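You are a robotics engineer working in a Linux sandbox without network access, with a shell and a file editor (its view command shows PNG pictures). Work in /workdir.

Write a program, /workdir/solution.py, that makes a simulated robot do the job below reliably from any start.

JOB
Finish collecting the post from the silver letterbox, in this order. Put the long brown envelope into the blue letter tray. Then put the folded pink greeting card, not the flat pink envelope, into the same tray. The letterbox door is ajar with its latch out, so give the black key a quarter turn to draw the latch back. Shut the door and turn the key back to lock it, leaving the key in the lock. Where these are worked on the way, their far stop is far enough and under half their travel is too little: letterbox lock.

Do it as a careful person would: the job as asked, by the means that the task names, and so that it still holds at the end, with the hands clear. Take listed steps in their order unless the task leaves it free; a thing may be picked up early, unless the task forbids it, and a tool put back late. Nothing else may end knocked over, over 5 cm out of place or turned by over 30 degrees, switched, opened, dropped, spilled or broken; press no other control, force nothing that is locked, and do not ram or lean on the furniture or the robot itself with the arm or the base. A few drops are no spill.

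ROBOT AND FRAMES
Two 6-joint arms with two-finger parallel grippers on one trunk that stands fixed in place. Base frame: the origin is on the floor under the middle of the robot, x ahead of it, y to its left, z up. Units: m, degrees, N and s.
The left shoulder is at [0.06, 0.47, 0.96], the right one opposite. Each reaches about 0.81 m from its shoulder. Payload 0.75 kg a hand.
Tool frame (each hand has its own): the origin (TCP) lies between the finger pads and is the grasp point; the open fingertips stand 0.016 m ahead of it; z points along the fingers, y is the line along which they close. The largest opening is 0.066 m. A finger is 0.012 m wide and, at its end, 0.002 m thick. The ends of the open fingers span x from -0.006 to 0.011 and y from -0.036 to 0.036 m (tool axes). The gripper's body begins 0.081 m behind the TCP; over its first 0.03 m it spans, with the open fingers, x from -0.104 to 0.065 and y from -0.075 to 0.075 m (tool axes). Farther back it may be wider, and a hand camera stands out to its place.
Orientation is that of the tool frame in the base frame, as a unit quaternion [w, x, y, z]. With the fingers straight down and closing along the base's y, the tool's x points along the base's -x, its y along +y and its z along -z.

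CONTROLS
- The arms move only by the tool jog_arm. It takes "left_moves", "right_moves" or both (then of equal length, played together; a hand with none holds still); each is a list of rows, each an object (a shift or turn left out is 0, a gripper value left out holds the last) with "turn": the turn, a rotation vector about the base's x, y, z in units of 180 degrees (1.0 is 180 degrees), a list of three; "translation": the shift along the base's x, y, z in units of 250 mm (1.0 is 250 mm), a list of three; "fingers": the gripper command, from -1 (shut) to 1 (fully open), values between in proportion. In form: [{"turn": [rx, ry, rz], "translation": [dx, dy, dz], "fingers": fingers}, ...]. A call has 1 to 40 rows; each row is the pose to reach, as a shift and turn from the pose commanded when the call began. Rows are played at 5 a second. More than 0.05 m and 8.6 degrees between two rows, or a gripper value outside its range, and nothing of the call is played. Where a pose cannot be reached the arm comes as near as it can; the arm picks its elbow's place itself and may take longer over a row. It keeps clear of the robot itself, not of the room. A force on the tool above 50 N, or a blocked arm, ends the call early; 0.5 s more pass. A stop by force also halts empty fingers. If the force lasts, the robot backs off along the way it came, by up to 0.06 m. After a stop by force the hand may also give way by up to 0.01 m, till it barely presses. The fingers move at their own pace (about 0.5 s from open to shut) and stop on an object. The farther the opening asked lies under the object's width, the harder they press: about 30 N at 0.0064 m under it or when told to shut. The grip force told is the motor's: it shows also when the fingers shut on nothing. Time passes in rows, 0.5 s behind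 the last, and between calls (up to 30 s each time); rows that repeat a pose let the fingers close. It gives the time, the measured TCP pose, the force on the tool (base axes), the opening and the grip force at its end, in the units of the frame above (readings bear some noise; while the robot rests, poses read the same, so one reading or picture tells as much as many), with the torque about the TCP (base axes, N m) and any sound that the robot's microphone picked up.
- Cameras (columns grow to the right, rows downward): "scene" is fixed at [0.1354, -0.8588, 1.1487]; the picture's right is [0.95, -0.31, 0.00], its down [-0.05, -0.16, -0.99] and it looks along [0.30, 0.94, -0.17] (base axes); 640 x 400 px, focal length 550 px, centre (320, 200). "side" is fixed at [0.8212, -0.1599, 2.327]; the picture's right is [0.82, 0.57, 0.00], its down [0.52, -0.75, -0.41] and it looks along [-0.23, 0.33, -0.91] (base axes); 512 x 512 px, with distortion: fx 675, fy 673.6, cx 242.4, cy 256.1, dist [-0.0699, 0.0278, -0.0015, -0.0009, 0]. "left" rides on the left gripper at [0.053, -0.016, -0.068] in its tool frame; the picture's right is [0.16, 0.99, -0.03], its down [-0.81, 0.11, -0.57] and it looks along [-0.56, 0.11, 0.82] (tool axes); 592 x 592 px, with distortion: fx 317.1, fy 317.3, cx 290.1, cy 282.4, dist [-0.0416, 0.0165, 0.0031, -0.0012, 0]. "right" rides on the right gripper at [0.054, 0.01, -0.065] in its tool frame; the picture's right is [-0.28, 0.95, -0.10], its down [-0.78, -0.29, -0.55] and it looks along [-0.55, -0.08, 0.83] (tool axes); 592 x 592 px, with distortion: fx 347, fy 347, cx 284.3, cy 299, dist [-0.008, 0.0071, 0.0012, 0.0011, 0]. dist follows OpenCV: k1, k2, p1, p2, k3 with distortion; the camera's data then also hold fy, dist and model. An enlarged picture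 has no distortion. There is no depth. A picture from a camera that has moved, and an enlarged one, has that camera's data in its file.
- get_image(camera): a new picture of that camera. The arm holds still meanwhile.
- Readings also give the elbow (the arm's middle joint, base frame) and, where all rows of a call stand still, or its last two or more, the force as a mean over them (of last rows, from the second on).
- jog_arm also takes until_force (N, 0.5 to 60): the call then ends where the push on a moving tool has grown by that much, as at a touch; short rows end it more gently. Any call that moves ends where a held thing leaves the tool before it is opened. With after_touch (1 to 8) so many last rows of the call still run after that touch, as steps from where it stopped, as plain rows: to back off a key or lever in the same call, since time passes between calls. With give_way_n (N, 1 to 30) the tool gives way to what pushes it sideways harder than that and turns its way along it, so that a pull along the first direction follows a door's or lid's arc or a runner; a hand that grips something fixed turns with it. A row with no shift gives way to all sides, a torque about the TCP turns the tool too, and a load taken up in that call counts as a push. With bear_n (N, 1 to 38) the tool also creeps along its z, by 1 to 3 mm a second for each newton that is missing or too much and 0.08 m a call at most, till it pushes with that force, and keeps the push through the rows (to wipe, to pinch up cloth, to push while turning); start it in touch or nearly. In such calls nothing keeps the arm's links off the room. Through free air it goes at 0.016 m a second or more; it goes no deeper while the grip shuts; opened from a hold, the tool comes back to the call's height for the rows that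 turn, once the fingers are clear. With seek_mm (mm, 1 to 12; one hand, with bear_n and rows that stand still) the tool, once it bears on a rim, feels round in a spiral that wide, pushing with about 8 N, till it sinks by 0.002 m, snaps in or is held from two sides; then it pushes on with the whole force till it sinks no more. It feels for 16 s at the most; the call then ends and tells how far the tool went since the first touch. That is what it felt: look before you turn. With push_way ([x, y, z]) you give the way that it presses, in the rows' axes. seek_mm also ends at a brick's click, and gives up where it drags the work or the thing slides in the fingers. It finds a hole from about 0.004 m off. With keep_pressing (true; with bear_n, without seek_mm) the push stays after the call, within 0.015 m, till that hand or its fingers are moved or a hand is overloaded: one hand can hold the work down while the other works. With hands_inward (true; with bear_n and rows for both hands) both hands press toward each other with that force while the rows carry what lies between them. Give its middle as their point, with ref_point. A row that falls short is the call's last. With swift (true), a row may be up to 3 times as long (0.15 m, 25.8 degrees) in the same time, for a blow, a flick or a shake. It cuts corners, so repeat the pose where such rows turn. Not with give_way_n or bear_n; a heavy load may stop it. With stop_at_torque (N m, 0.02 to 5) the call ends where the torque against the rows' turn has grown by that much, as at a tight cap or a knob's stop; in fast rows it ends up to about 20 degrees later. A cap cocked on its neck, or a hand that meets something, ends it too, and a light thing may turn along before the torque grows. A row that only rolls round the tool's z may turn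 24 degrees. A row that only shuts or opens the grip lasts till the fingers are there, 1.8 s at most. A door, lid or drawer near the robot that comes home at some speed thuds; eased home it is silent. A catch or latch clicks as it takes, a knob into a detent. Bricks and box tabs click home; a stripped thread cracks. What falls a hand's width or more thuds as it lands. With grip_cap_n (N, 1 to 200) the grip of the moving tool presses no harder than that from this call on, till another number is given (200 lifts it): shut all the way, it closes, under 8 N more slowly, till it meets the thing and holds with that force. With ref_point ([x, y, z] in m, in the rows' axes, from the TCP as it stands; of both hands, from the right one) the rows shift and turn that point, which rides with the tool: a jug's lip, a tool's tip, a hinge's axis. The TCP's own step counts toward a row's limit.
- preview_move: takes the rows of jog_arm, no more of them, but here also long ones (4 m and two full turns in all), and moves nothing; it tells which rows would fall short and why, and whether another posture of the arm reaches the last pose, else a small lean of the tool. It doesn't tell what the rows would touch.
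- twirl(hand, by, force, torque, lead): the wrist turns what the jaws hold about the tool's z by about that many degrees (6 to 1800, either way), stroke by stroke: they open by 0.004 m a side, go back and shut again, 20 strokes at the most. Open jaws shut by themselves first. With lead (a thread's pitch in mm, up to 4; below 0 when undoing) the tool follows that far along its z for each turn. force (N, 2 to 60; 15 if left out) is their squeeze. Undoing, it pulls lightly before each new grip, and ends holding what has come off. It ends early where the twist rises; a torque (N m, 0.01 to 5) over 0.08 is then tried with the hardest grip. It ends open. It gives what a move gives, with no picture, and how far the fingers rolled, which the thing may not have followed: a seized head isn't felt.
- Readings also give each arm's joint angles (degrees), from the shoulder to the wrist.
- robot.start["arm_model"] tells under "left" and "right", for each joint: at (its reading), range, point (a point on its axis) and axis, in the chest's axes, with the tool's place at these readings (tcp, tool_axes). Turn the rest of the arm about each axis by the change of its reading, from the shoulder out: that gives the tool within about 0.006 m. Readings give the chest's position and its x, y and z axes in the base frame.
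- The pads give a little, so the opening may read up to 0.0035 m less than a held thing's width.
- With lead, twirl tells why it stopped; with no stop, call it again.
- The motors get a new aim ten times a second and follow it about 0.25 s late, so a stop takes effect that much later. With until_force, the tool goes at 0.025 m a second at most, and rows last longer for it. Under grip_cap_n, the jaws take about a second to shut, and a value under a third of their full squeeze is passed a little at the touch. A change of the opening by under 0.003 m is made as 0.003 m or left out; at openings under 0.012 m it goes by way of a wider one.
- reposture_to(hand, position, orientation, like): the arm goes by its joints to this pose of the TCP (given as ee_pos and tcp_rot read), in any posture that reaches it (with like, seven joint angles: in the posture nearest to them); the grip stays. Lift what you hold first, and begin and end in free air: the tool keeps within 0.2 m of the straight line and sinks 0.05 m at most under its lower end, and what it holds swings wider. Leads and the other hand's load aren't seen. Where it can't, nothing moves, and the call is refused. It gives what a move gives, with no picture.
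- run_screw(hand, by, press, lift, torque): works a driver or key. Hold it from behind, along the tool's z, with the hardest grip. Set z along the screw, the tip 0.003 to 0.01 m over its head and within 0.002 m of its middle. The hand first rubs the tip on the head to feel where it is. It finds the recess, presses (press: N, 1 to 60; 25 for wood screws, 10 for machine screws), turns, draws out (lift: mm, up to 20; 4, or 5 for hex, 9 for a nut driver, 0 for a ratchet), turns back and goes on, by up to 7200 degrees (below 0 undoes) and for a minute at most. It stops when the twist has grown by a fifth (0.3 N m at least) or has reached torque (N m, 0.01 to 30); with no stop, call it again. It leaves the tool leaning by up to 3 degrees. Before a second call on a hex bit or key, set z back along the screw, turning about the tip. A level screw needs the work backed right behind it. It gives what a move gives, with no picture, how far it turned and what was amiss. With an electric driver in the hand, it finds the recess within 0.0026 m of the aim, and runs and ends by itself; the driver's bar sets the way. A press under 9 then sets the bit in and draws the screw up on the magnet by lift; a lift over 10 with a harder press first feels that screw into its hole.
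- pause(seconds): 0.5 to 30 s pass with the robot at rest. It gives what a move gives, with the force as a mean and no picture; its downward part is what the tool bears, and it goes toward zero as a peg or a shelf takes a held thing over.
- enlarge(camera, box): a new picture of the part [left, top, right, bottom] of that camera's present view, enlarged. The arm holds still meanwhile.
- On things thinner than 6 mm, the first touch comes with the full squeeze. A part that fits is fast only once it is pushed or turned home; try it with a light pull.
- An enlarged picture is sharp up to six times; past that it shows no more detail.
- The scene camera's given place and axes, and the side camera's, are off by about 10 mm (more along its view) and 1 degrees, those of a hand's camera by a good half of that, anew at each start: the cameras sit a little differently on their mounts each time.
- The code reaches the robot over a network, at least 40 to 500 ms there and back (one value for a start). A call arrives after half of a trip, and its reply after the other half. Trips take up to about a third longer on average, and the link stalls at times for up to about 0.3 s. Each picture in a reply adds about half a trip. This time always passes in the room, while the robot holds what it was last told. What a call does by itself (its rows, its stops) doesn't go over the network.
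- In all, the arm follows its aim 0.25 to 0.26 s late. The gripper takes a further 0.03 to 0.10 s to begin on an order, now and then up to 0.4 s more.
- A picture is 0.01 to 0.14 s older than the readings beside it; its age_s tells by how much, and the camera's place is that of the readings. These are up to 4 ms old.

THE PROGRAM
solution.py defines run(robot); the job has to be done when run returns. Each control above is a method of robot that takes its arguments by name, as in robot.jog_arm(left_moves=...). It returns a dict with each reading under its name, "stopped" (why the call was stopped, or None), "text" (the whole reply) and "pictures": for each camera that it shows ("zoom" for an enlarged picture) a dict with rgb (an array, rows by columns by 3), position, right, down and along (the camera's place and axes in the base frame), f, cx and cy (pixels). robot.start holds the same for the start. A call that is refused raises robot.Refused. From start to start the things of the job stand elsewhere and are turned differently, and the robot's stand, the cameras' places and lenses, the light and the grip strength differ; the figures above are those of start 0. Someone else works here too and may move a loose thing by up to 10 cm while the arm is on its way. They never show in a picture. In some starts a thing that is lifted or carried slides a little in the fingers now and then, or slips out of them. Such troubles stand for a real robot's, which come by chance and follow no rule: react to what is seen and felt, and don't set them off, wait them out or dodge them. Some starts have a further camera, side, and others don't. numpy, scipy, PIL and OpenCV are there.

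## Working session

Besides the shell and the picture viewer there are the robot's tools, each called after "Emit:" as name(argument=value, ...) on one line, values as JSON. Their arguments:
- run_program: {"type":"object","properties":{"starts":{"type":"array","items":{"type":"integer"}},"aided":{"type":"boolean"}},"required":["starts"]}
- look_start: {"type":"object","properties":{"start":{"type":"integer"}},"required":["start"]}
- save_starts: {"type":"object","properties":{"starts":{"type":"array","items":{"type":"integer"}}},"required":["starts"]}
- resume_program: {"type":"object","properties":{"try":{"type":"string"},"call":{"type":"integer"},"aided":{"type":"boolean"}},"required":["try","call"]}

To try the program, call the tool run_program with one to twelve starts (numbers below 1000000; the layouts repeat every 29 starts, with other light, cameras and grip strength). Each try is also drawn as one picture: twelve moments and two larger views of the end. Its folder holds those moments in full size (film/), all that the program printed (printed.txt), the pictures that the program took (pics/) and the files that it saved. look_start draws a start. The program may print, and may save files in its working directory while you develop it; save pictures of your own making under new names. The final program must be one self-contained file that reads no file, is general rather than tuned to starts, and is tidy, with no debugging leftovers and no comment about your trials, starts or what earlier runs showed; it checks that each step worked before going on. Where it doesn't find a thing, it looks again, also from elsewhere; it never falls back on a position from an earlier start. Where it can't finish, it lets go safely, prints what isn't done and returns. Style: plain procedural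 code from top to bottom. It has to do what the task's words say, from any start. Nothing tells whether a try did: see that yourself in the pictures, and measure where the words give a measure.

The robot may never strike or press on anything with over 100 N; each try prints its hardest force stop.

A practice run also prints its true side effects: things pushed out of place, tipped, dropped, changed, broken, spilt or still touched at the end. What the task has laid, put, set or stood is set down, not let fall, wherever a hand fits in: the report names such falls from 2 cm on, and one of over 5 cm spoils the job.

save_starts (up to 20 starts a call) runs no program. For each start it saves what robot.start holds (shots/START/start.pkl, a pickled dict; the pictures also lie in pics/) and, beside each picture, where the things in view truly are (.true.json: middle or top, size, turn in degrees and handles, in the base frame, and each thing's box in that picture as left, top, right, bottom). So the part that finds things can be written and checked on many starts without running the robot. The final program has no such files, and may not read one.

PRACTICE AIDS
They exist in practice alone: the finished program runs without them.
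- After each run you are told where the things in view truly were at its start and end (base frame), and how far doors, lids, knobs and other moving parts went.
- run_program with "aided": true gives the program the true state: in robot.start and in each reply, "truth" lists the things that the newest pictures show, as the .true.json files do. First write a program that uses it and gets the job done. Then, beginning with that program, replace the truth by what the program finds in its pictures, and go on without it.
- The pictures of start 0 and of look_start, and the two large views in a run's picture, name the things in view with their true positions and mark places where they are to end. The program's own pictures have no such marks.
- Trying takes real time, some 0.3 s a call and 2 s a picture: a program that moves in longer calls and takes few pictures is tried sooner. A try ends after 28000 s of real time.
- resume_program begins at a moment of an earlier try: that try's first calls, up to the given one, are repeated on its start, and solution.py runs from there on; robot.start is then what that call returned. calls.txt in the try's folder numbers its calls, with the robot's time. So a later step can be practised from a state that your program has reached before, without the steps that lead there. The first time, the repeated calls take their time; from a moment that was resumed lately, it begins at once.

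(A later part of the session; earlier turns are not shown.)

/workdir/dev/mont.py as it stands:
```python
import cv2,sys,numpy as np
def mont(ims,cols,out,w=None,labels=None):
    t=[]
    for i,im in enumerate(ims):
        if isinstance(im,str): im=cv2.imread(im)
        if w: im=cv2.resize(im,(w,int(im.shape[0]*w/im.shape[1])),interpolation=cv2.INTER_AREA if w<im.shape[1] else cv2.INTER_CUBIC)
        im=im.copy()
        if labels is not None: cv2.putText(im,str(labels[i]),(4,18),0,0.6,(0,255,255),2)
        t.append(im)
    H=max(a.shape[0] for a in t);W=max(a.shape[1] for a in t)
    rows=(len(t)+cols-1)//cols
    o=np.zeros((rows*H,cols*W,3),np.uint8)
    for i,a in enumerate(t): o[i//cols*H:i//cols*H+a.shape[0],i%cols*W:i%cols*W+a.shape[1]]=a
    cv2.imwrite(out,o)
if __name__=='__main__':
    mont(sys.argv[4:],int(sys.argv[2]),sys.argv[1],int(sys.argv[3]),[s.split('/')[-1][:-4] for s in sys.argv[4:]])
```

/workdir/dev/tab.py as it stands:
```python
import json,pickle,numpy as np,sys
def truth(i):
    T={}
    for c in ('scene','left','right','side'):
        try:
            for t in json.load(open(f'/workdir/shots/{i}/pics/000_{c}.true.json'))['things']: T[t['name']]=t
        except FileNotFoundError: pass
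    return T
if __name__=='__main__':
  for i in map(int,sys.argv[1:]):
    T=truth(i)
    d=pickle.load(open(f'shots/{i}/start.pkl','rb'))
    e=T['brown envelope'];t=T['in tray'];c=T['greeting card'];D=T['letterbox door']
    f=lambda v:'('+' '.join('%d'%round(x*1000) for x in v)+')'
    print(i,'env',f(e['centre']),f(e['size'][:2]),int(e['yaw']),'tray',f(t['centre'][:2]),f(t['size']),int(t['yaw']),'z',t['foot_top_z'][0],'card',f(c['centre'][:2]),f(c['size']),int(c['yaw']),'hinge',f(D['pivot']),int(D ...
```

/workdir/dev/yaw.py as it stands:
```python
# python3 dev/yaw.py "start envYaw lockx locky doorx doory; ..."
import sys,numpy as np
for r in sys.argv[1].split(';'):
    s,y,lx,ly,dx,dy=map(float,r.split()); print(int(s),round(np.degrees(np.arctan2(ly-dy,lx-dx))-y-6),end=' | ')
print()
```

View /workdir/tmp/ends.png

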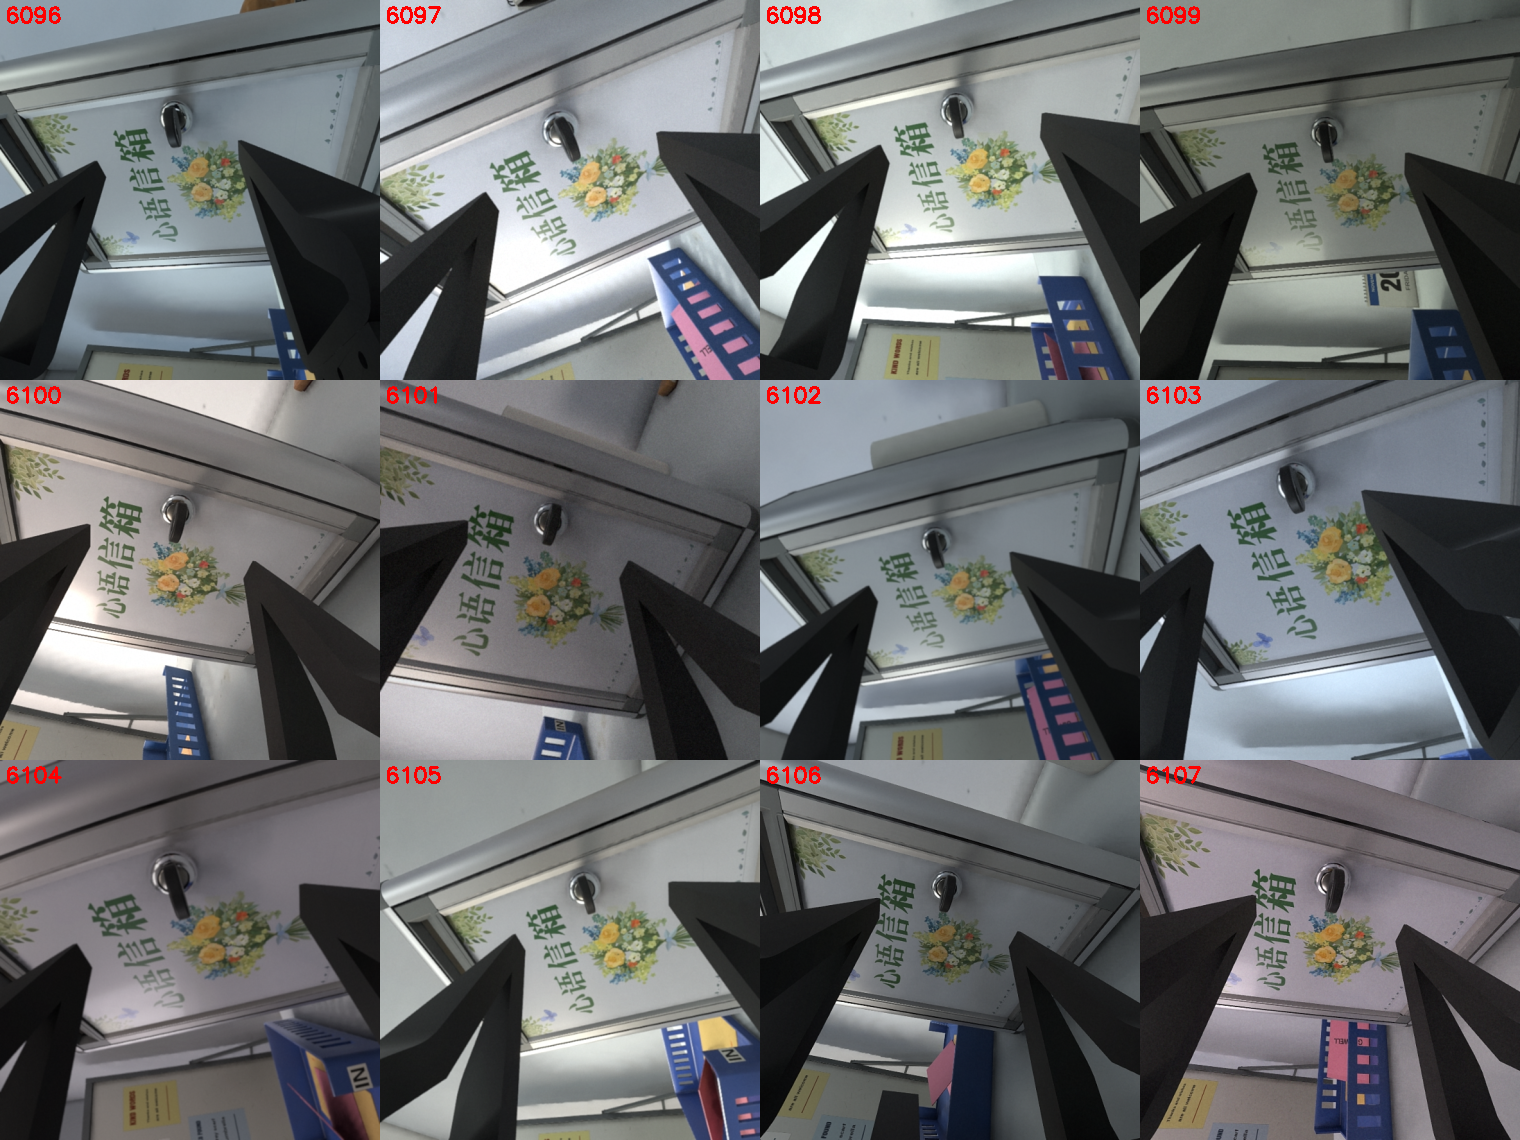

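View /workdir/runs/082_start6106/film.png

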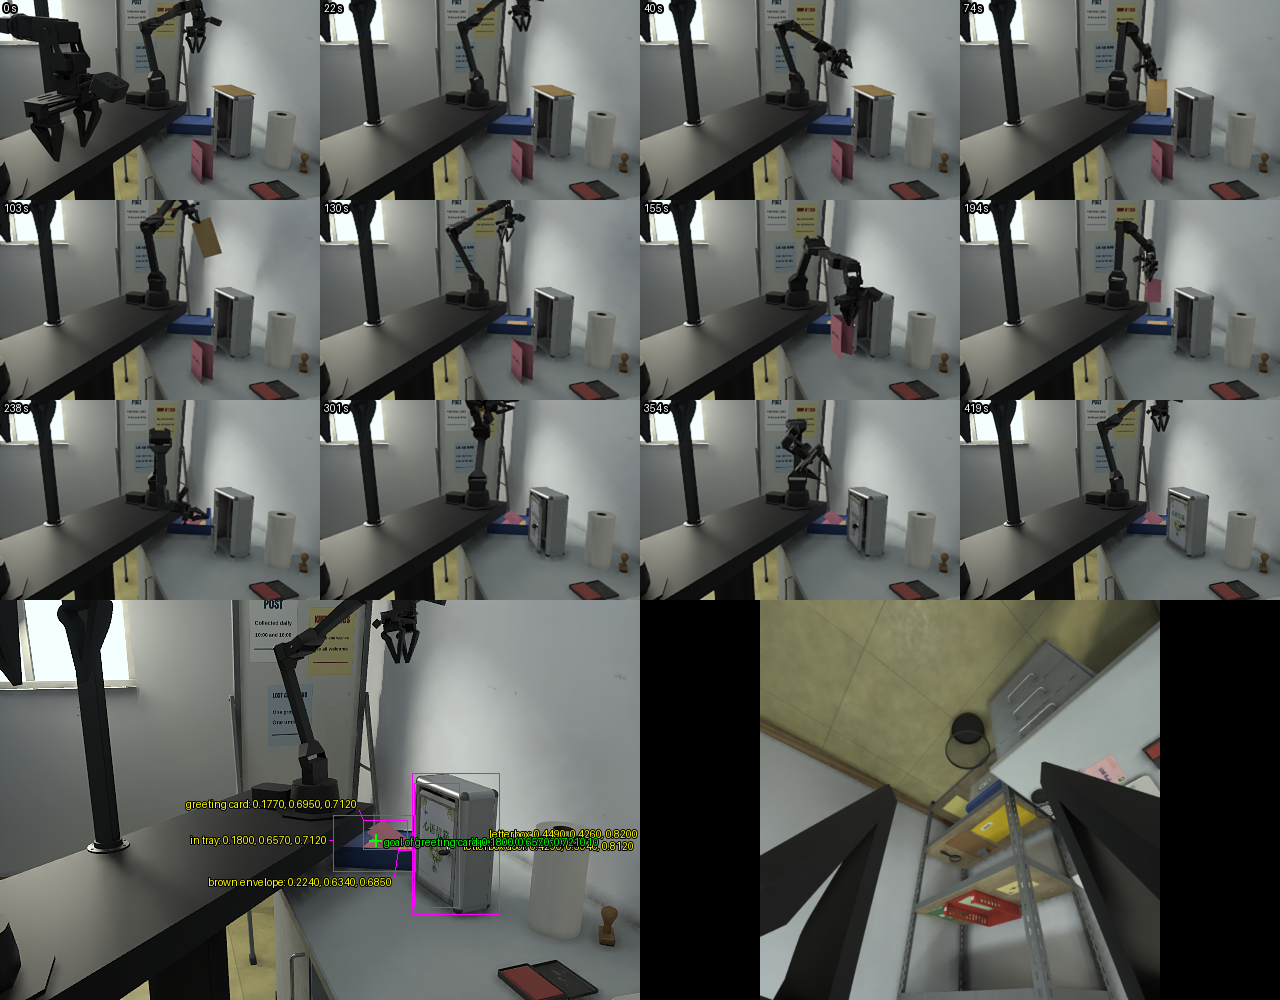

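Emit:
run_program(starts=[6108,6109,6110,6111,6112,6118,6124,6126,6131,6135,6138,6141])

```text
start 6108: the program ran to its end; ended at 266 s after 122 calls; force stops 0; side effects: none; picture: runs/083_start6108/film.png
truly, at the start (base frame, m): brown envelope middle [0.653, 0.057, 1.048], turned -95.0 degrees; in tray middle [0.439, 0.385, 0.778], turned 84.0 degrees; greeting card middle [0.347, -0.135, 0.821], turned 101.0 degrees; letterbox lock middle [0.528, -0.021, 0.892], turned to 0.0 degrees (shut 0.0, open 90.0); letterbox door middle [0.557, 0.043, 0.887], turned to 25.0 degrees (shut 0.0, open 112.0); black key middle [0.518, -0.006, 0.892], turned -30.0 degrees
truly, at the end (base frame, m): brown envelope middle [0.466, 0.381, 0.748], turned -7.0 degrees; in tray middle [0.439, 0.385, 0.778], turned 84.0 degrees; greeting card middle [0.428, 0.39, 0.778], turned 179.0 degrees; letterbox lock middle [0.603, -0.043, 0.892], turned to 0.1 degrees (shut 0.0, open 90.0); letterbox door middle [0.597, 0.027, 0.887], turned to 0.2 degrees (shut 0.0, open 112.0)
truly, parts that move: letterbox lock turns from 0 (shut) to 90 (open) degrees: 0 at the start, 0 to 90 on the way, 0.1 at the end; letterbox door turns from 0 (shut) to 112 (open) degrees: 25 at the start, -0 to 25 on the way, 0.2 at the end

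start 6109: the program ran to its end; ended at 298 s after 128 calls; force stops 0; side effects: none; picture: runs/083_start6109/film.png
truly, at the start (base frame, m): brown envelope middle [0.631, 0.071, 0.963], turned -86.0 degrees; in tray middle [0.522, 0.376, 0.713], turned -86.0 degrees; greeting card middle [0.408, -0.135, 0.753], turned 83.0 degrees; letterbox lock middle [0.529, -0.018, 0.819], turned to 0.0 degrees (shut 0.0, open 90.0); letterbox door middle [0.545, 0.045, 0.814], turned to 25.0 degrees (shut 0.0, open 112.0); black key middle [0.517, -0.005, 0.819], turned -21.0 degrees; letterbox middle [0.623, 0.043, 0.822], turned -86.0 degrees
truly, at the end (base frame, m): brown envelope middle [0.541, 0.378, 0.686], turned 4.0 degrees; in tray middle [0.522, 0.376, 0.713], turned -86.0 degrees; greeting card middle [0.529, 0.339, 0.713], turned 174.0 degrees; letterbox lock middle [0.606, -0.018, 0.819], turned to 0.1 degrees (shut 0.0, open 90.0); letterbox door middle [0.587, 0.043, 0.814], turned to 0.1 degrees (shut 0.0, open 112.0)
truly, parts that move: letterbox lock turns from 0 (shut) to 90 (open) degrees: 0 at the start, 0 to 90 on the way, 0.1 at the end; letterbox door turns from 0 (shut) to 112 (open) degrees: 25 at the start, -0 to 25 on the way, 0.1 at the end

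start 6110: the program ran to its end; ended at 255 s after 126 calls; force stops 0; side effects: none; picture: runs/083_start6110/film.png
truly, at the start (base frame, m): brown envelope middle [0.455, 0.5, 0.986], turned -43.0 degrees; in tray middle [0.181, 0.651, 0.732], turned -55.0 degrees; greeting card middle [0.426, 0.215, 0.773], turned -37.0 degrees; letterbox lock middle [0.44, 0.363, 0.84], turned to 0.0 degrees (shut 0.0, open 90.0); letterbox door middle [0.41, 0.421, 0.835], turned to 25.0 degrees (shut 0.0, open 112.0); black key middle [0.423, 0.365, 0.84], turned 22.0 degrees; letterbox middle [0.469, 0.473, 0.843], turned -43.0 degrees; desk calendar middle [0.59, 0.615, 0.766], turned 111.0 degrees
truly, at the end (base frame, m): brown envelope middle [0.165, 0.641, 0.705], turned -131.0 degrees; in tray middle [0.181, 0.651, 0.732], turned -55.0 degrees; greeting card middle [0.149, 0.63, 0.733], turned -49.0 degrees; letterbox lock middle [0.494, 0.405, 0.84], turned to 0.0 degrees (shut 0.0, open 90.0); letterbox door middle [0.441, 0.444, 0.835], turned to 0.0 degrees (shut 0.0, open 112.0); letterbox middle [0.47, 0.475, 0.843], turned -42.0 degrees; black key middle [0.477, 0.398, 0.84], turned 46.0 degrees
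truly, parts that move: letterbox lock turns from 0 (shut) to 90 (open) degrees: 0 at the start, 0 to 90 on the way, 0 at the end; letterbox door turns from 0 (shut) to 112 (open) degrees: 25 at the start, -0 to 25 on the way, 0 at the end

start 6111: the program ran to its end; ended at 344 s after 152 calls; force stops 0; side effects: none; picture: runs/083_start6111/film.png
truly, at the start (base frame, m): brown envelope middle [0.637, -0.042, 0.94], turned -94.0 degrees; in tray middle [0.528, 0.304, 0.701], turned 33.0 degrees; greeting card middle [0.39, -0.176, 0.739], turned -9.0 degrees; letterbox lock middle [0.528, -0.112, 0.802], turned to 0.0 degrees (shut 0.0, open 90.0); letterbox door middle [0.552, -0.055, 0.798], turned to 25.0 degrees (shut 0.0, open 112.0); black key middle [0.519, -0.098, 0.802], turned -29.0 degrees; letterbox middle [0.626, -0.068, 0.805], turned -94.0 degrees
truly, at the end (base frame, m): brown envelope middle [0.55, 0.281, 0.675], turned -42.0 degrees; in tray middle [0.528, 0.304, 0.701], turned 33.0 degrees; greeting card middle [0.516, 0.264, 0.701], turned -6.0 degrees; letterbox lock middle [0.601, -0.126, 0.802], turned to 0.0 degrees (shut 0.0, open 90.0); letterbox door middle [0.597, -0.065, 0.798], turned to 0.2 degrees (shut 0.0, open 112.0)
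truly, parts that move: letterbox lock turns from 0 (shut) to 90 (open) degrees: 0 at the start, 0 to 90 on the way, 0 at the end; letterbox door turns from 0 (shut) to 112 (open) degrees: 25 at the start, -0 to 25 on the way, 0.2 at the end

start 6112: the program ran to its end; ended at 265 s after 122 calls; force stops 0; side effects: none; picture: runs/083_start6112/film.png
truly, at the start (base frame, m): brown envelope middle [0.684, -0.396, 1.074], turned -96.0 degrees; in tray middle [0.562, -0.038, 0.799], turned -47.0 degrees; greeting card middle [0.424, -0.786, 0.844], turned -17.0 degrees; letterbox lock middle [0.556, -0.474, 0.916], turned to 0.0 degrees (shut 0.0, open 90.0); letterbox door middle [0.586, -0.41, 0.91], turned to 25.0 degrees (shut 0.0, open 112.0); black key middle [0.546, -0.459, 0.915], turned -31.0 degrees
truly, at the end (base frame, m): brown envelope middle [0.571, -0.027, 0.77], turned 17.0 degrees; in tray middle [0.562, -0.038, 0.799], turned -47.0 degrees; greeting card middle [0.584, -0.045, 0.8], turned -73.0 degrees; letterbox lock middle [0.634, -0.493, 0.916], turned to 0.0 degrees (shut 0.0, open 90.0); letterbox door middle [0.629, -0.422, 0.91], turned to 0.0 degrees (shut 0.0, open 112.0); black key middle [0.618, -0.484, 0.915], turned -2.0 degrees
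truly, parts that move: letterbox lock turns from 0 (shut) to 90 (open) degrees: 0 at the start, 0 to 90 on the way, 0 at the end; letterbox door turns from 0 (shut) to 112 (open) degrees: 25 at the start, -0 to 25 on the way, 0 at the end; letter scale tare button slides from 0 (shut) to 2 (open) mm: -0 at the start, -0 to -0 on the way, -0 at the end

start 6118: the program ran to its end; ended at 363 s after 153 calls; force stops 0; side effects: none; picture: runs/083_start6118/film.png
truly, at the start (base frame, m): brown envelope middle [0.621, -0.248, 1.051], turned -135.0 degrees; in tray middle [0.657, 0.212, 0.779], turned -4.0 degrees; greeting card middle [0.335, -0.13, 0.823], turned -110.0 degrees; letterbox lock middle [0.474, -0.228, 0.894], turned to 0.0 degrees (shut 0.0, open 90.0); letterbox door middle [0.537, -0.197, 0.889], turned to 25.0 degrees (shut 0.0, open 112.0); black key middle [0.476, -0.209, 0.894], turned -70.0 degrees; letterbox middle [0.59, -0.263, 0.898], turned -135.0 degrees
truly, at the end (base frame, m): brown envelope middle [0.684, 0.25, 0.749], turned 65.0 degrees; in tray middle [0.657, 0.212, 0.779], turned -4.0 degrees; greeting card middle [0.643, 0.158, 0.779], turned -6.0 degrees; letterbox door middle [0.561, -0.233, 0.889], turned to -0.0 degrees (shut 0.0, open 112.0); black key middle [0.512, -0.271, 0.894], turned -42.0 degrees
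truly, parts that move: letterbox lock turns from 0 (shut) to 90 (open) degrees: 0 at the start, 0 to 90 on the way, 0 at the end; letterbox door turns from 0 (shut) to 112 (open) degrees: 25 at the start, -0 to 25 on the way, -0 at the end

start 6124: the program ran to its end; ended at 321 s after 152 calls; force stops 0; side effects: none; picture: runs/083_start6124/film.png
truly, at the start (base frame, m): brown envelope middle [0.66, 0.051, 0.965], turned -87.0 degrees; in tray middle [0.394, 0.347, 0.715], turned -154.0 degrees; greeting card middle [0.488, -0.205, 0.755], turned 130.0 degrees; letterbox lock middle [0.556, -0.035, 0.821], turned to 0.0 degrees (shut 0.0, open 90.0); letterbox door middle [0.574, 0.027, 0.816], turned to 25.0 degrees (shut 0.0, open 112.0); black key middle [0.545, -0.023, 0.821], turned -22.0 degrees
truly, at the end (base frame, m): brown envelope middle [0.39, 0.305, 0.688], turned -87.0 degrees; in tray middle [0.394, 0.347, 0.715], turned -154.0 degrees; greeting card middle [0.391, 0.311, 0.716], turned 5.0 degrees; letterbox lock middle [0.633, -0.045, 0.821], turned to 0.1 degrees (shut 0.0, open 90.0); letterbox door middle [0.617, 0.018, 0.816], turned to 0.0 degrees (shut 0.0, open 112.0)
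truly, parts that move: letterbox lock turns from 0 (shut) to 90 (open) degrees: 0 at the start, 0 to 90 on the way, 0.1 at the end; letterbox door turns from 0 (shut) to 112 (open) degrees: 25 at the start, -0 to 25 on the way, 0 at the end; cabinet door turns from 0 (shut) to 115 (open) degrees: 0 at the start, 0 to 0 on the way, 0 at the end

start 6126: the program ran to its end; ended at 390 s after 189 calls; force stops 0; side effects: none; picture: runs/083_start6126/film.png
truly, at the start (base frame, m): brown envelope middle [0.617, 0.094, 0.929], turned -85.0 degrees; in tray middle [0.424, 0.383, 0.69], turned -68.0 degrees; greeting card middle [0.399, -0.038, 0.728], turned -110.0 degrees; letterbox lock middle [0.521, 0.008, 0.792], turned to 0.0 degrees (shut 0.0, open 90.0); letterbox door middle [0.536, 0.068, 0.787], turned to 25.0 degrees (shut 0.0, open 112.0); black key middle [0.51, 0.019, 0.791], turned -20.0 degrees; letterbox middle [0.611, 0.068, 0.795], turned -85.0 degrees; kitchen roll middle [0.725, 0.227, 0.766], turned -5.0 degrees
truly, at the end (base frame, m): brown envelope middle [0.434, 0.377, 0.664], turned 16.0 degrees; in tray middle [0.424, 0.383, 0.69], turned -68.0 degrees; greeting card middle [0.461, 0.38, 0.691], turned 98.0 degrees; letterbox lock middle [0.605, 0.015, 0.792], turned to 0.5 degrees (shut 0.0, open 90.0); letterbox door middle [0.568, 0.065, 0.787], turned to 0.2 degrees (shut 0.0, open 112.0)
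truly, parts that move: letterbox lock turns from 0 (shut) to 90 (open) degrees: 0 at the start, 0 to 90 on the way, 0.5 at the end; letterbox door turns from 0 (shut) to 112 (open) degrees: 25 at the start, 0 to 25 on the way, 0.2 at the end

start 6131: the program ran to its end; ended at 385 s after 159 calls; force stops 0; side effects: none; picture: runs/083_start6131/film.png
truly, at the start (base frame, m): brown envelope middle [0.62, 0.008, 0.933], turned -96.0 degrees; in tray middle [0.55, 0.315, 0.693], turned -94.0 degrees; greeting card middle [0.499, -0.248, 0.732], turned 95.0 degrees; letterbox lock middle [0.509, -0.059, 0.795], turned to 0.0 degrees (shut 0.0, open 90.0); letterbox door middle [0.535, -0.003, 0.79], turned to 25.0 degrees (shut 0.0, open 112.0); black key middle [0.5, -0.045, 0.795], turned -31.0 degrees
truly, at the end (base frame, m): brown envelope middle [0.564, 0.25, 0.667], turned -10.0 degrees; in tray middle [0.526, 0.305, 0.693], turned -98.0 degrees; greeting card middle [0.533, 0.282, 0.694], turned 77.0 degrees; letterbox lock middle [0.576, -0.077, 0.795], turned to 0.1 degrees (shut 0.0, open 90.0); letterbox door middle [0.572, -0.015, 0.79], turned to 0.1 degrees (shut 0.0, open 112.0)
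truly, parts that move: letterbox lock turns from 0 (shut) to 90 (open) degrees: 0 at the start, 0 to 90 on the way, 0.1 at the end; letterbox door turns from 0 (shut) to 112 (open) degrees: 25 at the start, -0 to 25 on the way, 0.1 at the end; cabinet door turns from 0 (shut) to 115 (open) degrees: 0 at the start, 0 to 0 on the way, 0 at the end; letter scale tare button slides from 0 (shut) to 2 (open) mm: -0 at the start, -0 to -0 on the way, -0 at the end

start 6135: the program ran to its end; ended at 334 s after 135 calls; force stops 0; side effects: letter was dropped, not set down; brown envelope was let fall 7 cm into its place; picture: runs/083_start6135/film.png
truly, at the start (base frame, m): brown envelope middle [0.462, 0.457, 0.961], turned -47.0 degrees; in tray middle [0.18, 0.657, 0.712], turned -161.0 degrees; greeting card middle [0.444, 0.121, 0.751], turned -46.0 degrees; letterbox lock middle [0.438, 0.324, 0.817], turned to 0.0 degrees (shut 0.0, open 90.0); letterbox door middle [0.412, 0.383, 0.812], turned to 25.0 degrees (shut 0.0, open 112.0); black key middle [0.421, 0.327, 0.817], turned 18.0 degrees; letterbox middle [0.474, 0.43, 0.82], turned -47.0 degrees
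truly, at the end (base frame, m): brown envelope middle [0.173, 0.719, 0.686], turned -73.0 degrees; in tray middle [0.18, 0.657, 0.712], turned -161.0 degrees; greeting card middle [0.177, 0.686, 0.713], turned -171.0 degrees; letterbox lock middle [0.493, 0.362, 0.817], turned to 0.1 degrees (shut 0.0, open 90.0); letterbox door middle [0.442, 0.402, 0.812], turned to 0.1 degrees (shut 0.0, open 112.0)
truly, parts that move: letterbox lock turns from 0 (shut) to 90 (open) degrees: 0 at the start, 0 to 90 on the way, 0.1 at the end; letterbox door turns from 0 (shut) to 112 (open) degrees: 25 at the start, -0 to 25 on the way, 0.1 at the end

start 6138: the program ran to its end; ended at 276 s after 130 calls; force stops 0; side effects: none; picture: runs/083_start6138/film.png
truly, at the start (base frame, m): brown envelope middle [0.631, 0.071, 0.963], turned -86.0 degrees; in tray middle [0.523, 0.375, 0.713], turned -86.0 degrees; greeting card middle [0.408, -0.135, 0.753], turned 83.0 degrees; letterbox lock middle [0.529, -0.018, 0.819], turned to 0.0 degrees (shut 0.0, open 90.0); letterbox door middle [0.545, 0.044, 0.814], turned to 25.0 degrees (shut 0.0, open 112.0); black key middle [0.517, -0.006, 0.819], turned -21.0 degrees; letterbox middle [0.623, 0.043, 0.822], turned -86.0 degrees
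truly, at the end (base frame, m): brown envelope middle [0.554, 0.365, 0.686], turned 0.0 degrees; in tray middle [0.523, 0.375, 0.713], turned -86.0 degrees; greeting card middle [0.533, 0.361, 0.713], turned -105.0 degrees; letterbox lock middle [0.603, -0.022, 0.819], turned to 0.1 degrees (shut 0.0, open 90.0); letterbox door middle [0.588, 0.041, 0.814], turned to 0.2 degrees (shut 0.0, open 112.0)
truly, parts that move: letterbox lock turns from 0 (shut) to 90 (open) degrees: 0 at the start, 0 to 90 on the way, 0.1 at the end; letterbox door turns from 0 (shut) to 112 (open) degrees: 25 at the start, -0 to 25 on the way, 0.2 at the end

start 6141: the program ran to its end; ended at 245 s after 116 calls; force stops 0; side effects: none; picture: runs/083_start6141/film.png
truly, at the start (base frame, m): brown envelope middle [0.684, -0.396, 1.074], turned -96.0 degrees; in tray middle [0.562, -0.038, 0.799], turned -47.0 degrees; greeting card middle [0.424, -0.786, 0.844], turned -17.0 degrees; letterbox lock middle [0.556, -0.474, 0.916], turned to 0.0 degrees (shut 0.0, open 90.0); letterbox door middle [0.586, -0.41, 0.91], turned to 25.0 degrees (shut 0.0, open 112.0); black key middle [0.546, -0.459, 0.915], turned -31.0 degrees
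truly, at the end (base frame, m): brown envelope middle [0.574, -0.031, 0.77], turned 16.0 degrees; in tray middle [0.562, -0.038, 0.799], turned -47.0 degrees; greeting card middle [0.56, -0.021, 0.8], turned -29.0 degrees; letterbox lock middle [0.634, -0.492, 0.916], turned to 0.0 degrees (shut 0.0, open 90.0); letterbox door middle [0.629, -0.421, 0.91], turned to 0.0 degrees (shut 0.0, open 112.0); black key middle [0.617, -0.483, 0.915], turned -2.0 degrees
truly, parts that move: letterbox lock turns from 0 (shut) to 90 (open) degrees: 0 at the start, 0 to 90 on the way, 0 at the end; letterbox door turns from 0 (shut) to 112 (open) degrees: 25 at the start, -0 to 25 on the way, 0 at the end; letter scale tare button slides from 0 (shut) to 2 (open) mm: -0 at the start, -0 to -0 on the way, -0 at the end
```

```bash
cd /workdir && python3 dev/yaw.py "6108 -95 .603 -.043 .597 .027; 6109 -86 .606 -.018 .587 .043; 6111 -94 .601 -.126 .597 -.065; 6112 -96 .634 -.493 .629 -.422; 6124 -87 .633 -.045 .617 .018; 6126 -85 .605 .015 .568 .065; 6131 -96 .576 -.077 .572 -.015; 6135 -47 .493 .362 .442 .402; 6138 -86 .603 -.022 .588 .041; 6141 -96 .634 -.492 .629 -.421"; cat runs/083_start*/printed.txt | head; sed -n 17,60p runs/083_start6135/calls.txt | tr '\n' ';'; ls runs/083_start6135/pics/*.png | xargs -n1 basename | tr '\n' ' '; cat dev/pic.py
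```

```text
6108 4 | 6109 7 | 6111 2 | 6112 4 | 6124 5 | 6126 26 | 6131 4 | 6135 3 | 6138 3 | 6141 4 | 
17 25.0 s jog_arm;18 26.2 s pause;19 26.3 s get_image;20 35.5 s jog_arm;21 36.6 s pause;22 36.8 s get_image;23 37.8 s jog_arm;24 39.0 s pause;25 39.1 s get_image;26 41.9 s jog_arm;27 43.2 s jog_arm;28 44.4 s jog_arm;29 46.1 s jog_arm;30 47.2 s pause;31 47.4 s get_image;32 56.4 s jog_arm;33 65.1 s jog_arm;34 70.3 s jog_arm;35 71.5 s pause;36 71.6 s get_image;37 80.8 s jog_arm;38 89.5 s jog_arm;39 90.7 s pause;40 90.8 s get_image;41 99.7 s jog_arm;42 108.4 s jog_arm;43 109.2 s jog_arm;44 110.4 s pause;45 110.5 s get_image;46 114.6 s jog_arm;47 116.3 s jog_arm;48 117.6 s jog_arm;49 121.8 s jog_arm;50 127.2 s jog_arm;51 128.4 s pause;52 128.5 s get_image;53 135.8 s jog_arm;54 136.9 s pause;55 137.0 s get_image;56 138.4 s jog_arm;57 139.5 s pause;58 139.7 s get_image;59 141.7 s jog_arm;60 143.2 s jog_arm;000_left.png 000_right.png 000_scene.png 000_side.png 004_left.png 008_left.png 013_right.png 016_right.png 018_scene.png 019_side.png 023_left.png 027_left.png 030_left.png 038_left.png 046_left.png 052_left.png 059_left.png 069_left.png 073_left.png 076_left.png 084_left.png 089_left.png 097_left.png 101_left.png 105_left.png 114_left.png 120_left.png 133_left.png 138_left.png 144_left.png 161_left.png 166_left.png # montage of pictures: run:start:call ...
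from lib import *
ims=[]
for a in sys.argv[1:]:
    r,s,c=a.split(':'); ims.append(cv2.imread(entry(load(r,int(s)),int(c))['file']))
mont(ims,min(3,len(ims)),'/workdir/tmp/m.png',420)
```

View /workdir/runs/083_start6135/film.png

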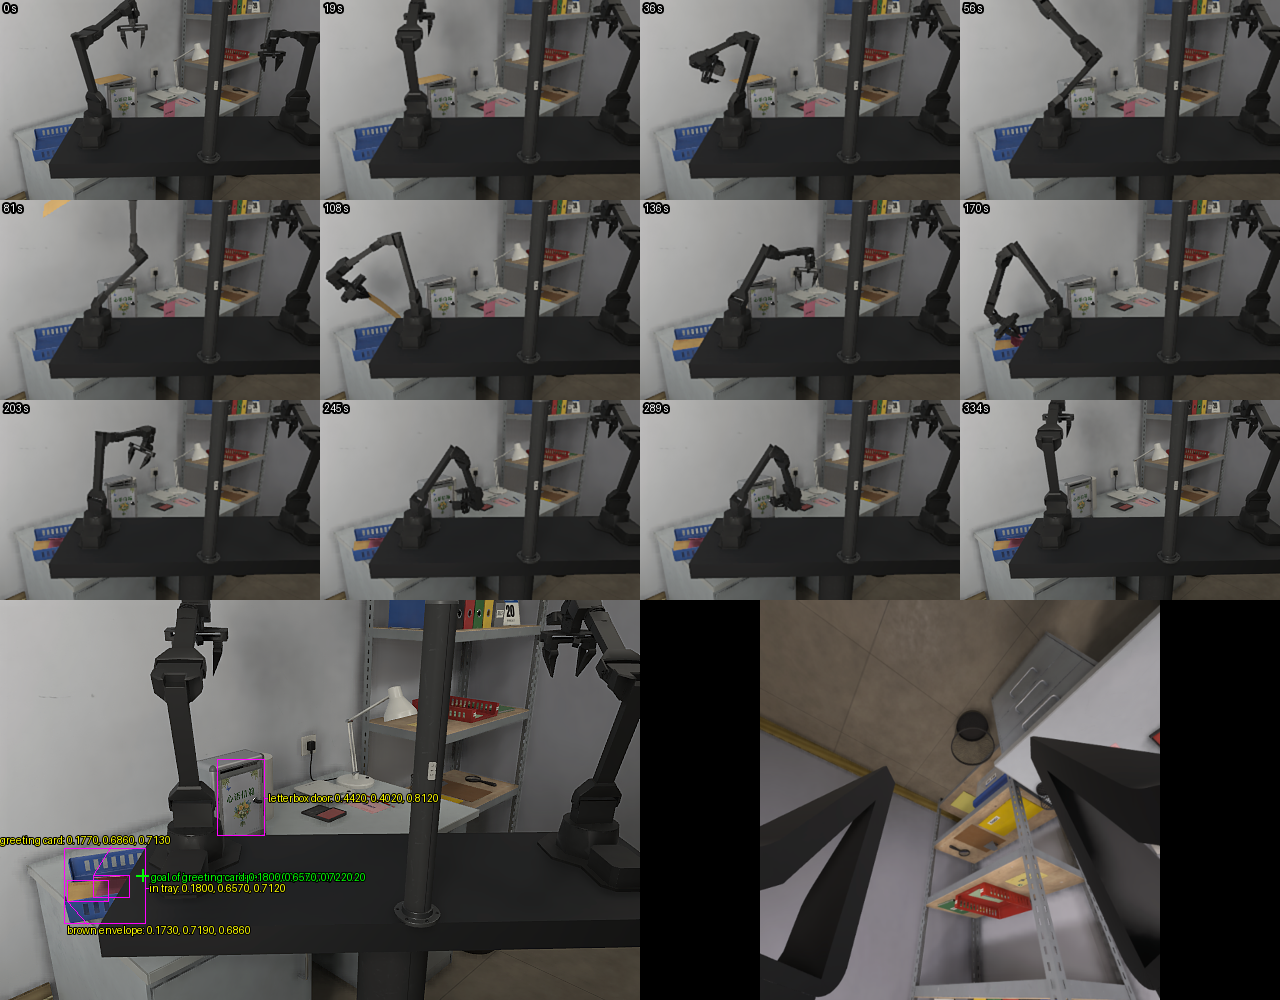

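View /workdir/runs/083_start6131/film.png

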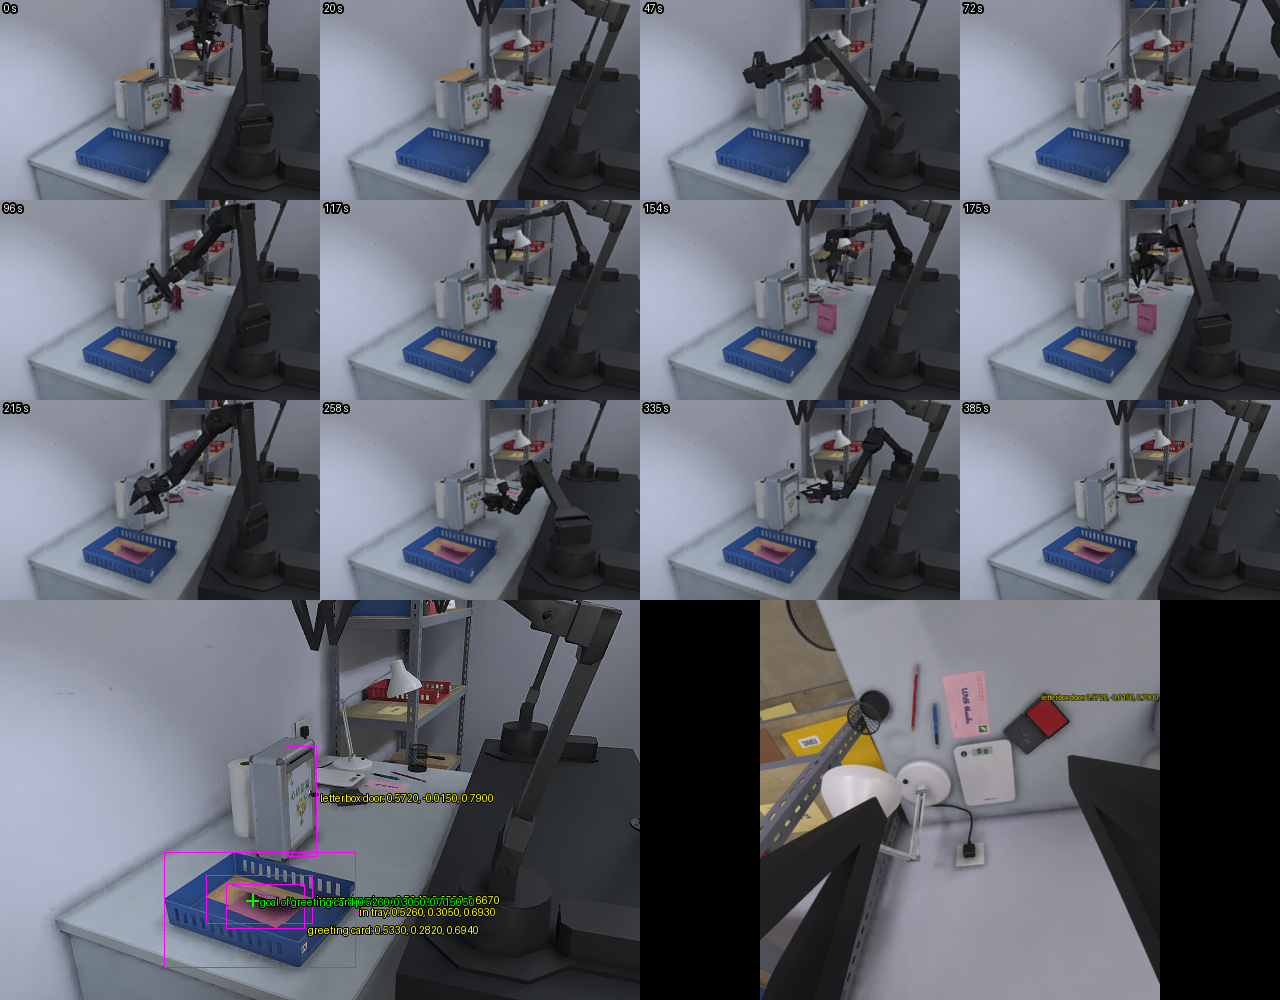

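```bash
cd /workdir && ls runs/083_start6131/pics/*.png | xargs -n1 basename | sed -n 8,20p | tr '\n' ' '; sed -n 17,50p runs/083_start6131/calls.txt | tr '\n' ';'; cat dev/lib.py | head -60; cat dev/res.py; cat dev/b.sh; ls dev | tr '\n' ' '
```

```text
017_right.png 018_scene.png 019_side.png 023_left.png 026_left.png 034_left.png 040_left.png 044_left.png 048_left.png 058_left.png 064_right.png 067_right.png 076_right.png 17 34.2 s jog_arm;18 35.5 s pause;19 35.9 s get_image;20 37.3 s jog_arm;21 38.6 s pause;22 39.0 s get_image;23 42.1 s jog_arm;24 43.8 s jog_arm;25 45.3 s jog_arm;26 47.2 s jog_arm;27 48.6 s pause;28 49.0 s get_image;29 58.2 s jog_arm;30 62.8 s jog_arm;31 64.2 s pause;32 64.7 s get_image;33 72.2 s jog_arm;34 73.6 s pause;35 74.0 s get_image;36 81.6 s jog_arm;37 82.9 s pause;38 83.3 s get_image;39 87.9 s jog_arm;40 89.8 s jog_arm;41 91.4 s jog_arm;42 95.9 s jog_arm;43 100.5 s jog_arm;44 101.9 s pause;45 102.3 s get_image;46 110.8 s jog_arm;47 115.5 s jog_arm;48 116.9 s pause;49 117.3 s get_image;50 118.7 s jog_arm;import glob,pickle,sys,time
sys.path.insert(0,'/workdir/dev')
from mont import mont
from tab import truth
for _f in sorted(glob.glob('/workdir/src/p*.py')): exec(compile(open(_f).read(),_f,'exec'))
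np.set_printoptions(precision=1,suppress=True,linewidth=200)
def start(i): return pickle.load(open(f'/workdir/shots/{i}/start.pkl','rb'))
def true_door(T):
    s=T['in tray']['size'][1]/0.3305; D=T['letterbox door']
    yaw=heading(np.array(D['pivot'])-D['handles'][0])-heading(DOOR_HINGE-KEY_BOW)
    return shift(*D['handles'][0])@turn(Z,yaw)@shift(*(-KEY_BOW*s))
def six(a,b):
    d=inverse(a)@b; return np.r_[d[:3,3]*1000,Rotation.from_matrix(d[:3,:3]).as_rotvec(degrees=True)]
def true_world(i):
    T=truth(i%29); s=T['in tray']['size'][1]/0.3305; W={}
    door=true_door(T); byaw=heading(door[:3,0])+25
    e=T['brown envelope']; W['envelope']=shift(*e['centre'])@turn(Z,byaw+wrap(e['yaw']+90-byaw,180))
    desk=T['in tray']['centre'][2]-T['in tray']['size'][2]/2
    t=T['in tray']; W['tray']=shift(*t['centre'][:2],desk)@turn(Z,t['yaw']-90)
    c=T['greeting card']; W['card']=shift(*c['centre'][:2],desk)@turn(Z,c['yaw'])@shift(-0.0036*s,-0.0139*s)@turn(Z,15.5)
    W['door']=door
    return W,s,desk
def survey_views(i,run='014'):
    S=pickle.load(open(f'/workdir/runs/{run}_start{i}/survey.pkl','rb')); V=[]
    for h in HANDS: mounts[h]=np.eye(4)
    take_readings(S['start'])
    for h in HANDS: V.append(make_view(S['start']['pictures'][h],h))
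    for c,p,a in S['views']:
        for h in HANDS: arms[h].update(a[h])
        V.append(make_view(p,c))
    return V
def draw(im,v,pose,parts,col):
    for c in cv2.findContours(silhouette(v,pose,parts).astype(np.uint8),cv2.RETR_LIST,1)[0]: cv2.polylines(im,[c],True,col)
def bgr(v): return np.ascontiguousarray(v['rgb'][...,::-1])
def set_true(i):
    W,s,desk=true_world(i); scene.update(W,scale=s,desk=desk)
    scene['box']=W['door']@shift(*DOOR_HINGE*s)@turn(Z,25)@shift(*-BOX_HINGE*s); return s
def note(*a): print(*a)
def load(run,i):
    d=f'/workdir/runs/{run}_start{i}'; L=pickle.load(open(d+'/log.pkl','rb'))
    F=[f for f in sorted(glob.glob(d+'/pics/*.png')) if '/000_' not in f]
    for e,f in zip([e for e in L if e['kind'] in('get_image','enlarge')],F): e['file']=f
    if 'casts' not in L[0]:
        for c in L[0]['pictures']:
            G=sorted(glob.glob(d+f'/pics/*_{c}.png'))[:3 if c in HANDS else 2]
            calibrate_colours([{'camera':c,'smooth':cv2.GaussianBlur(np.float32(cv2.imread(g)[...,::-1]),(0,0),0.9)} for g in G])
    else: casts.update([e for e in L if 'casts' in e][-1]['casts'])
    T={}
    for e in L:
        T=dict(T,**e.get('truth',{})); e['all']=T
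    return L
def entry(L,c): return [e for e in L if e['call']==c and e['kind']!='note'][0]
def restore(e):
    scene.clear(); scene.update(e['scene']); mounts.clear(); mounts.update(e['mounts'])
    for h in HANDS: arms[h].update(e['arms'][h])
    belief.update({k:v.copy() for k,v in e['belief'].items()})
    if len(belief['mean'])==42:
        ix=list(range(38))+list(range(34,42)); belief['mean']=belief['mean'][ix]; belief['covariance']=belief['covariance'][np.ix_(ix,ix)]+np.diag([0]*38+[1]*4+[0]*4)
def view_of(e):
    restore(e); (c,p),=e['pictures'].items()
# build solution.py that resumes with the program's state: python3 dev/res.py run start call extra.py
from lib import *
import base64,zlib,subprocess
run,i,c,extra=sys.argv[1],int(sys.argv[2]),int(sys.argv[3]),sys.argv[4]
L=load(run,i); e=entry(L,c+1); ov={}
for h in HANDS:
    v=view_of([x for x in L if x['kind']=='get_image' and x['args']['camera']==h][2 if len([x for x in L if x['kind']=='get_image' and x['args']['camera']==h])>2 else 1])
    restore(e); v['opening']=0.066; place_view(v); ov[h]={k:v[k] for k in('camera','screened','tool','pose','lens')}
S={k:e[k] for k in('scene','mounts','casts','key','belief','arms')}; S['open_views']=ov
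open('/workdir/tmp/state.py','w').write('''
import pickle,zlib,base64
def resume(robot):
    S=pickle.loads(zlib.decompress(base64.b64decode(%r)))
    for k,v in S.items(): globals()[k].update(v)
    take_readings(robot.start)
'''%base64.b64encode(zlib.compress(pickle.dumps(S))))
subprocess.run(['sh','/workdir/dev/b.sh','tmp/state.py',extra])
cd /workdir; cat src/p*.py "$@" dev/x.py > solution.py; python3 -c "import solution"
a1.py a10.py a11.py a12.py a13.py a14.py a15.py a16.py a17.py a18.py a19.py a2.py a20.py a21.py a22.py a23.py a24.py a25.py a26.py a27.py a28.py a29.py a3.py a30.py a31.py a32.py a33.py a34.py a35.py a36.py a37.py a38.py a39.py a4.py a40.py a41.py a42.py a43.py a44.py a45.py a46.py a47.py a48.py a49.py a5.py a50.py a51.py a52.py a53.py a54.py a55.py a56.py a6.py a60.py a61.py a62.py a63.py a64.py a65.py a66.py a67.py a68.py a69.py a7.py a70.py a71.py a72.py a73.py a8.py a9.py b.sh cam.py e1.py e10.py e11.py e12.py e13.py e14.py e15.py e16.py e17.py e17b.py e18.py e19.py e2.py e20.py e21.py e22.py e23.py e24.py e25.py e26.py e27.py e3.py e4.py e5.py e6.py e7.py e8.py e9.py ed.py ends.py exp.py f.sh g.py geo.py j.py k.py kin.py lib.py mont.py pic.py q.py r.py res.py s.py s2.sh slide.py tab.py v.py x.py yaw.py 
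```

```bash
cd /workdir && cmp solution.py final_081.py && python3 - <<'E'
import sys; sys.path.insert(0,'dev')
from mont import mont
import cv2
ims=[cv2.imread(f'runs/083_start6135/pics/{n}_left.png') for n in('038','046','052','059','069')]+[cv2.imread(f'runs/083_start6131/pics/{n}_left.png') for n in('034','040','044','048','058')]
mont(ims,5,'/workdir/tmp/m.png',380)
E
```

```text
(no output)
```

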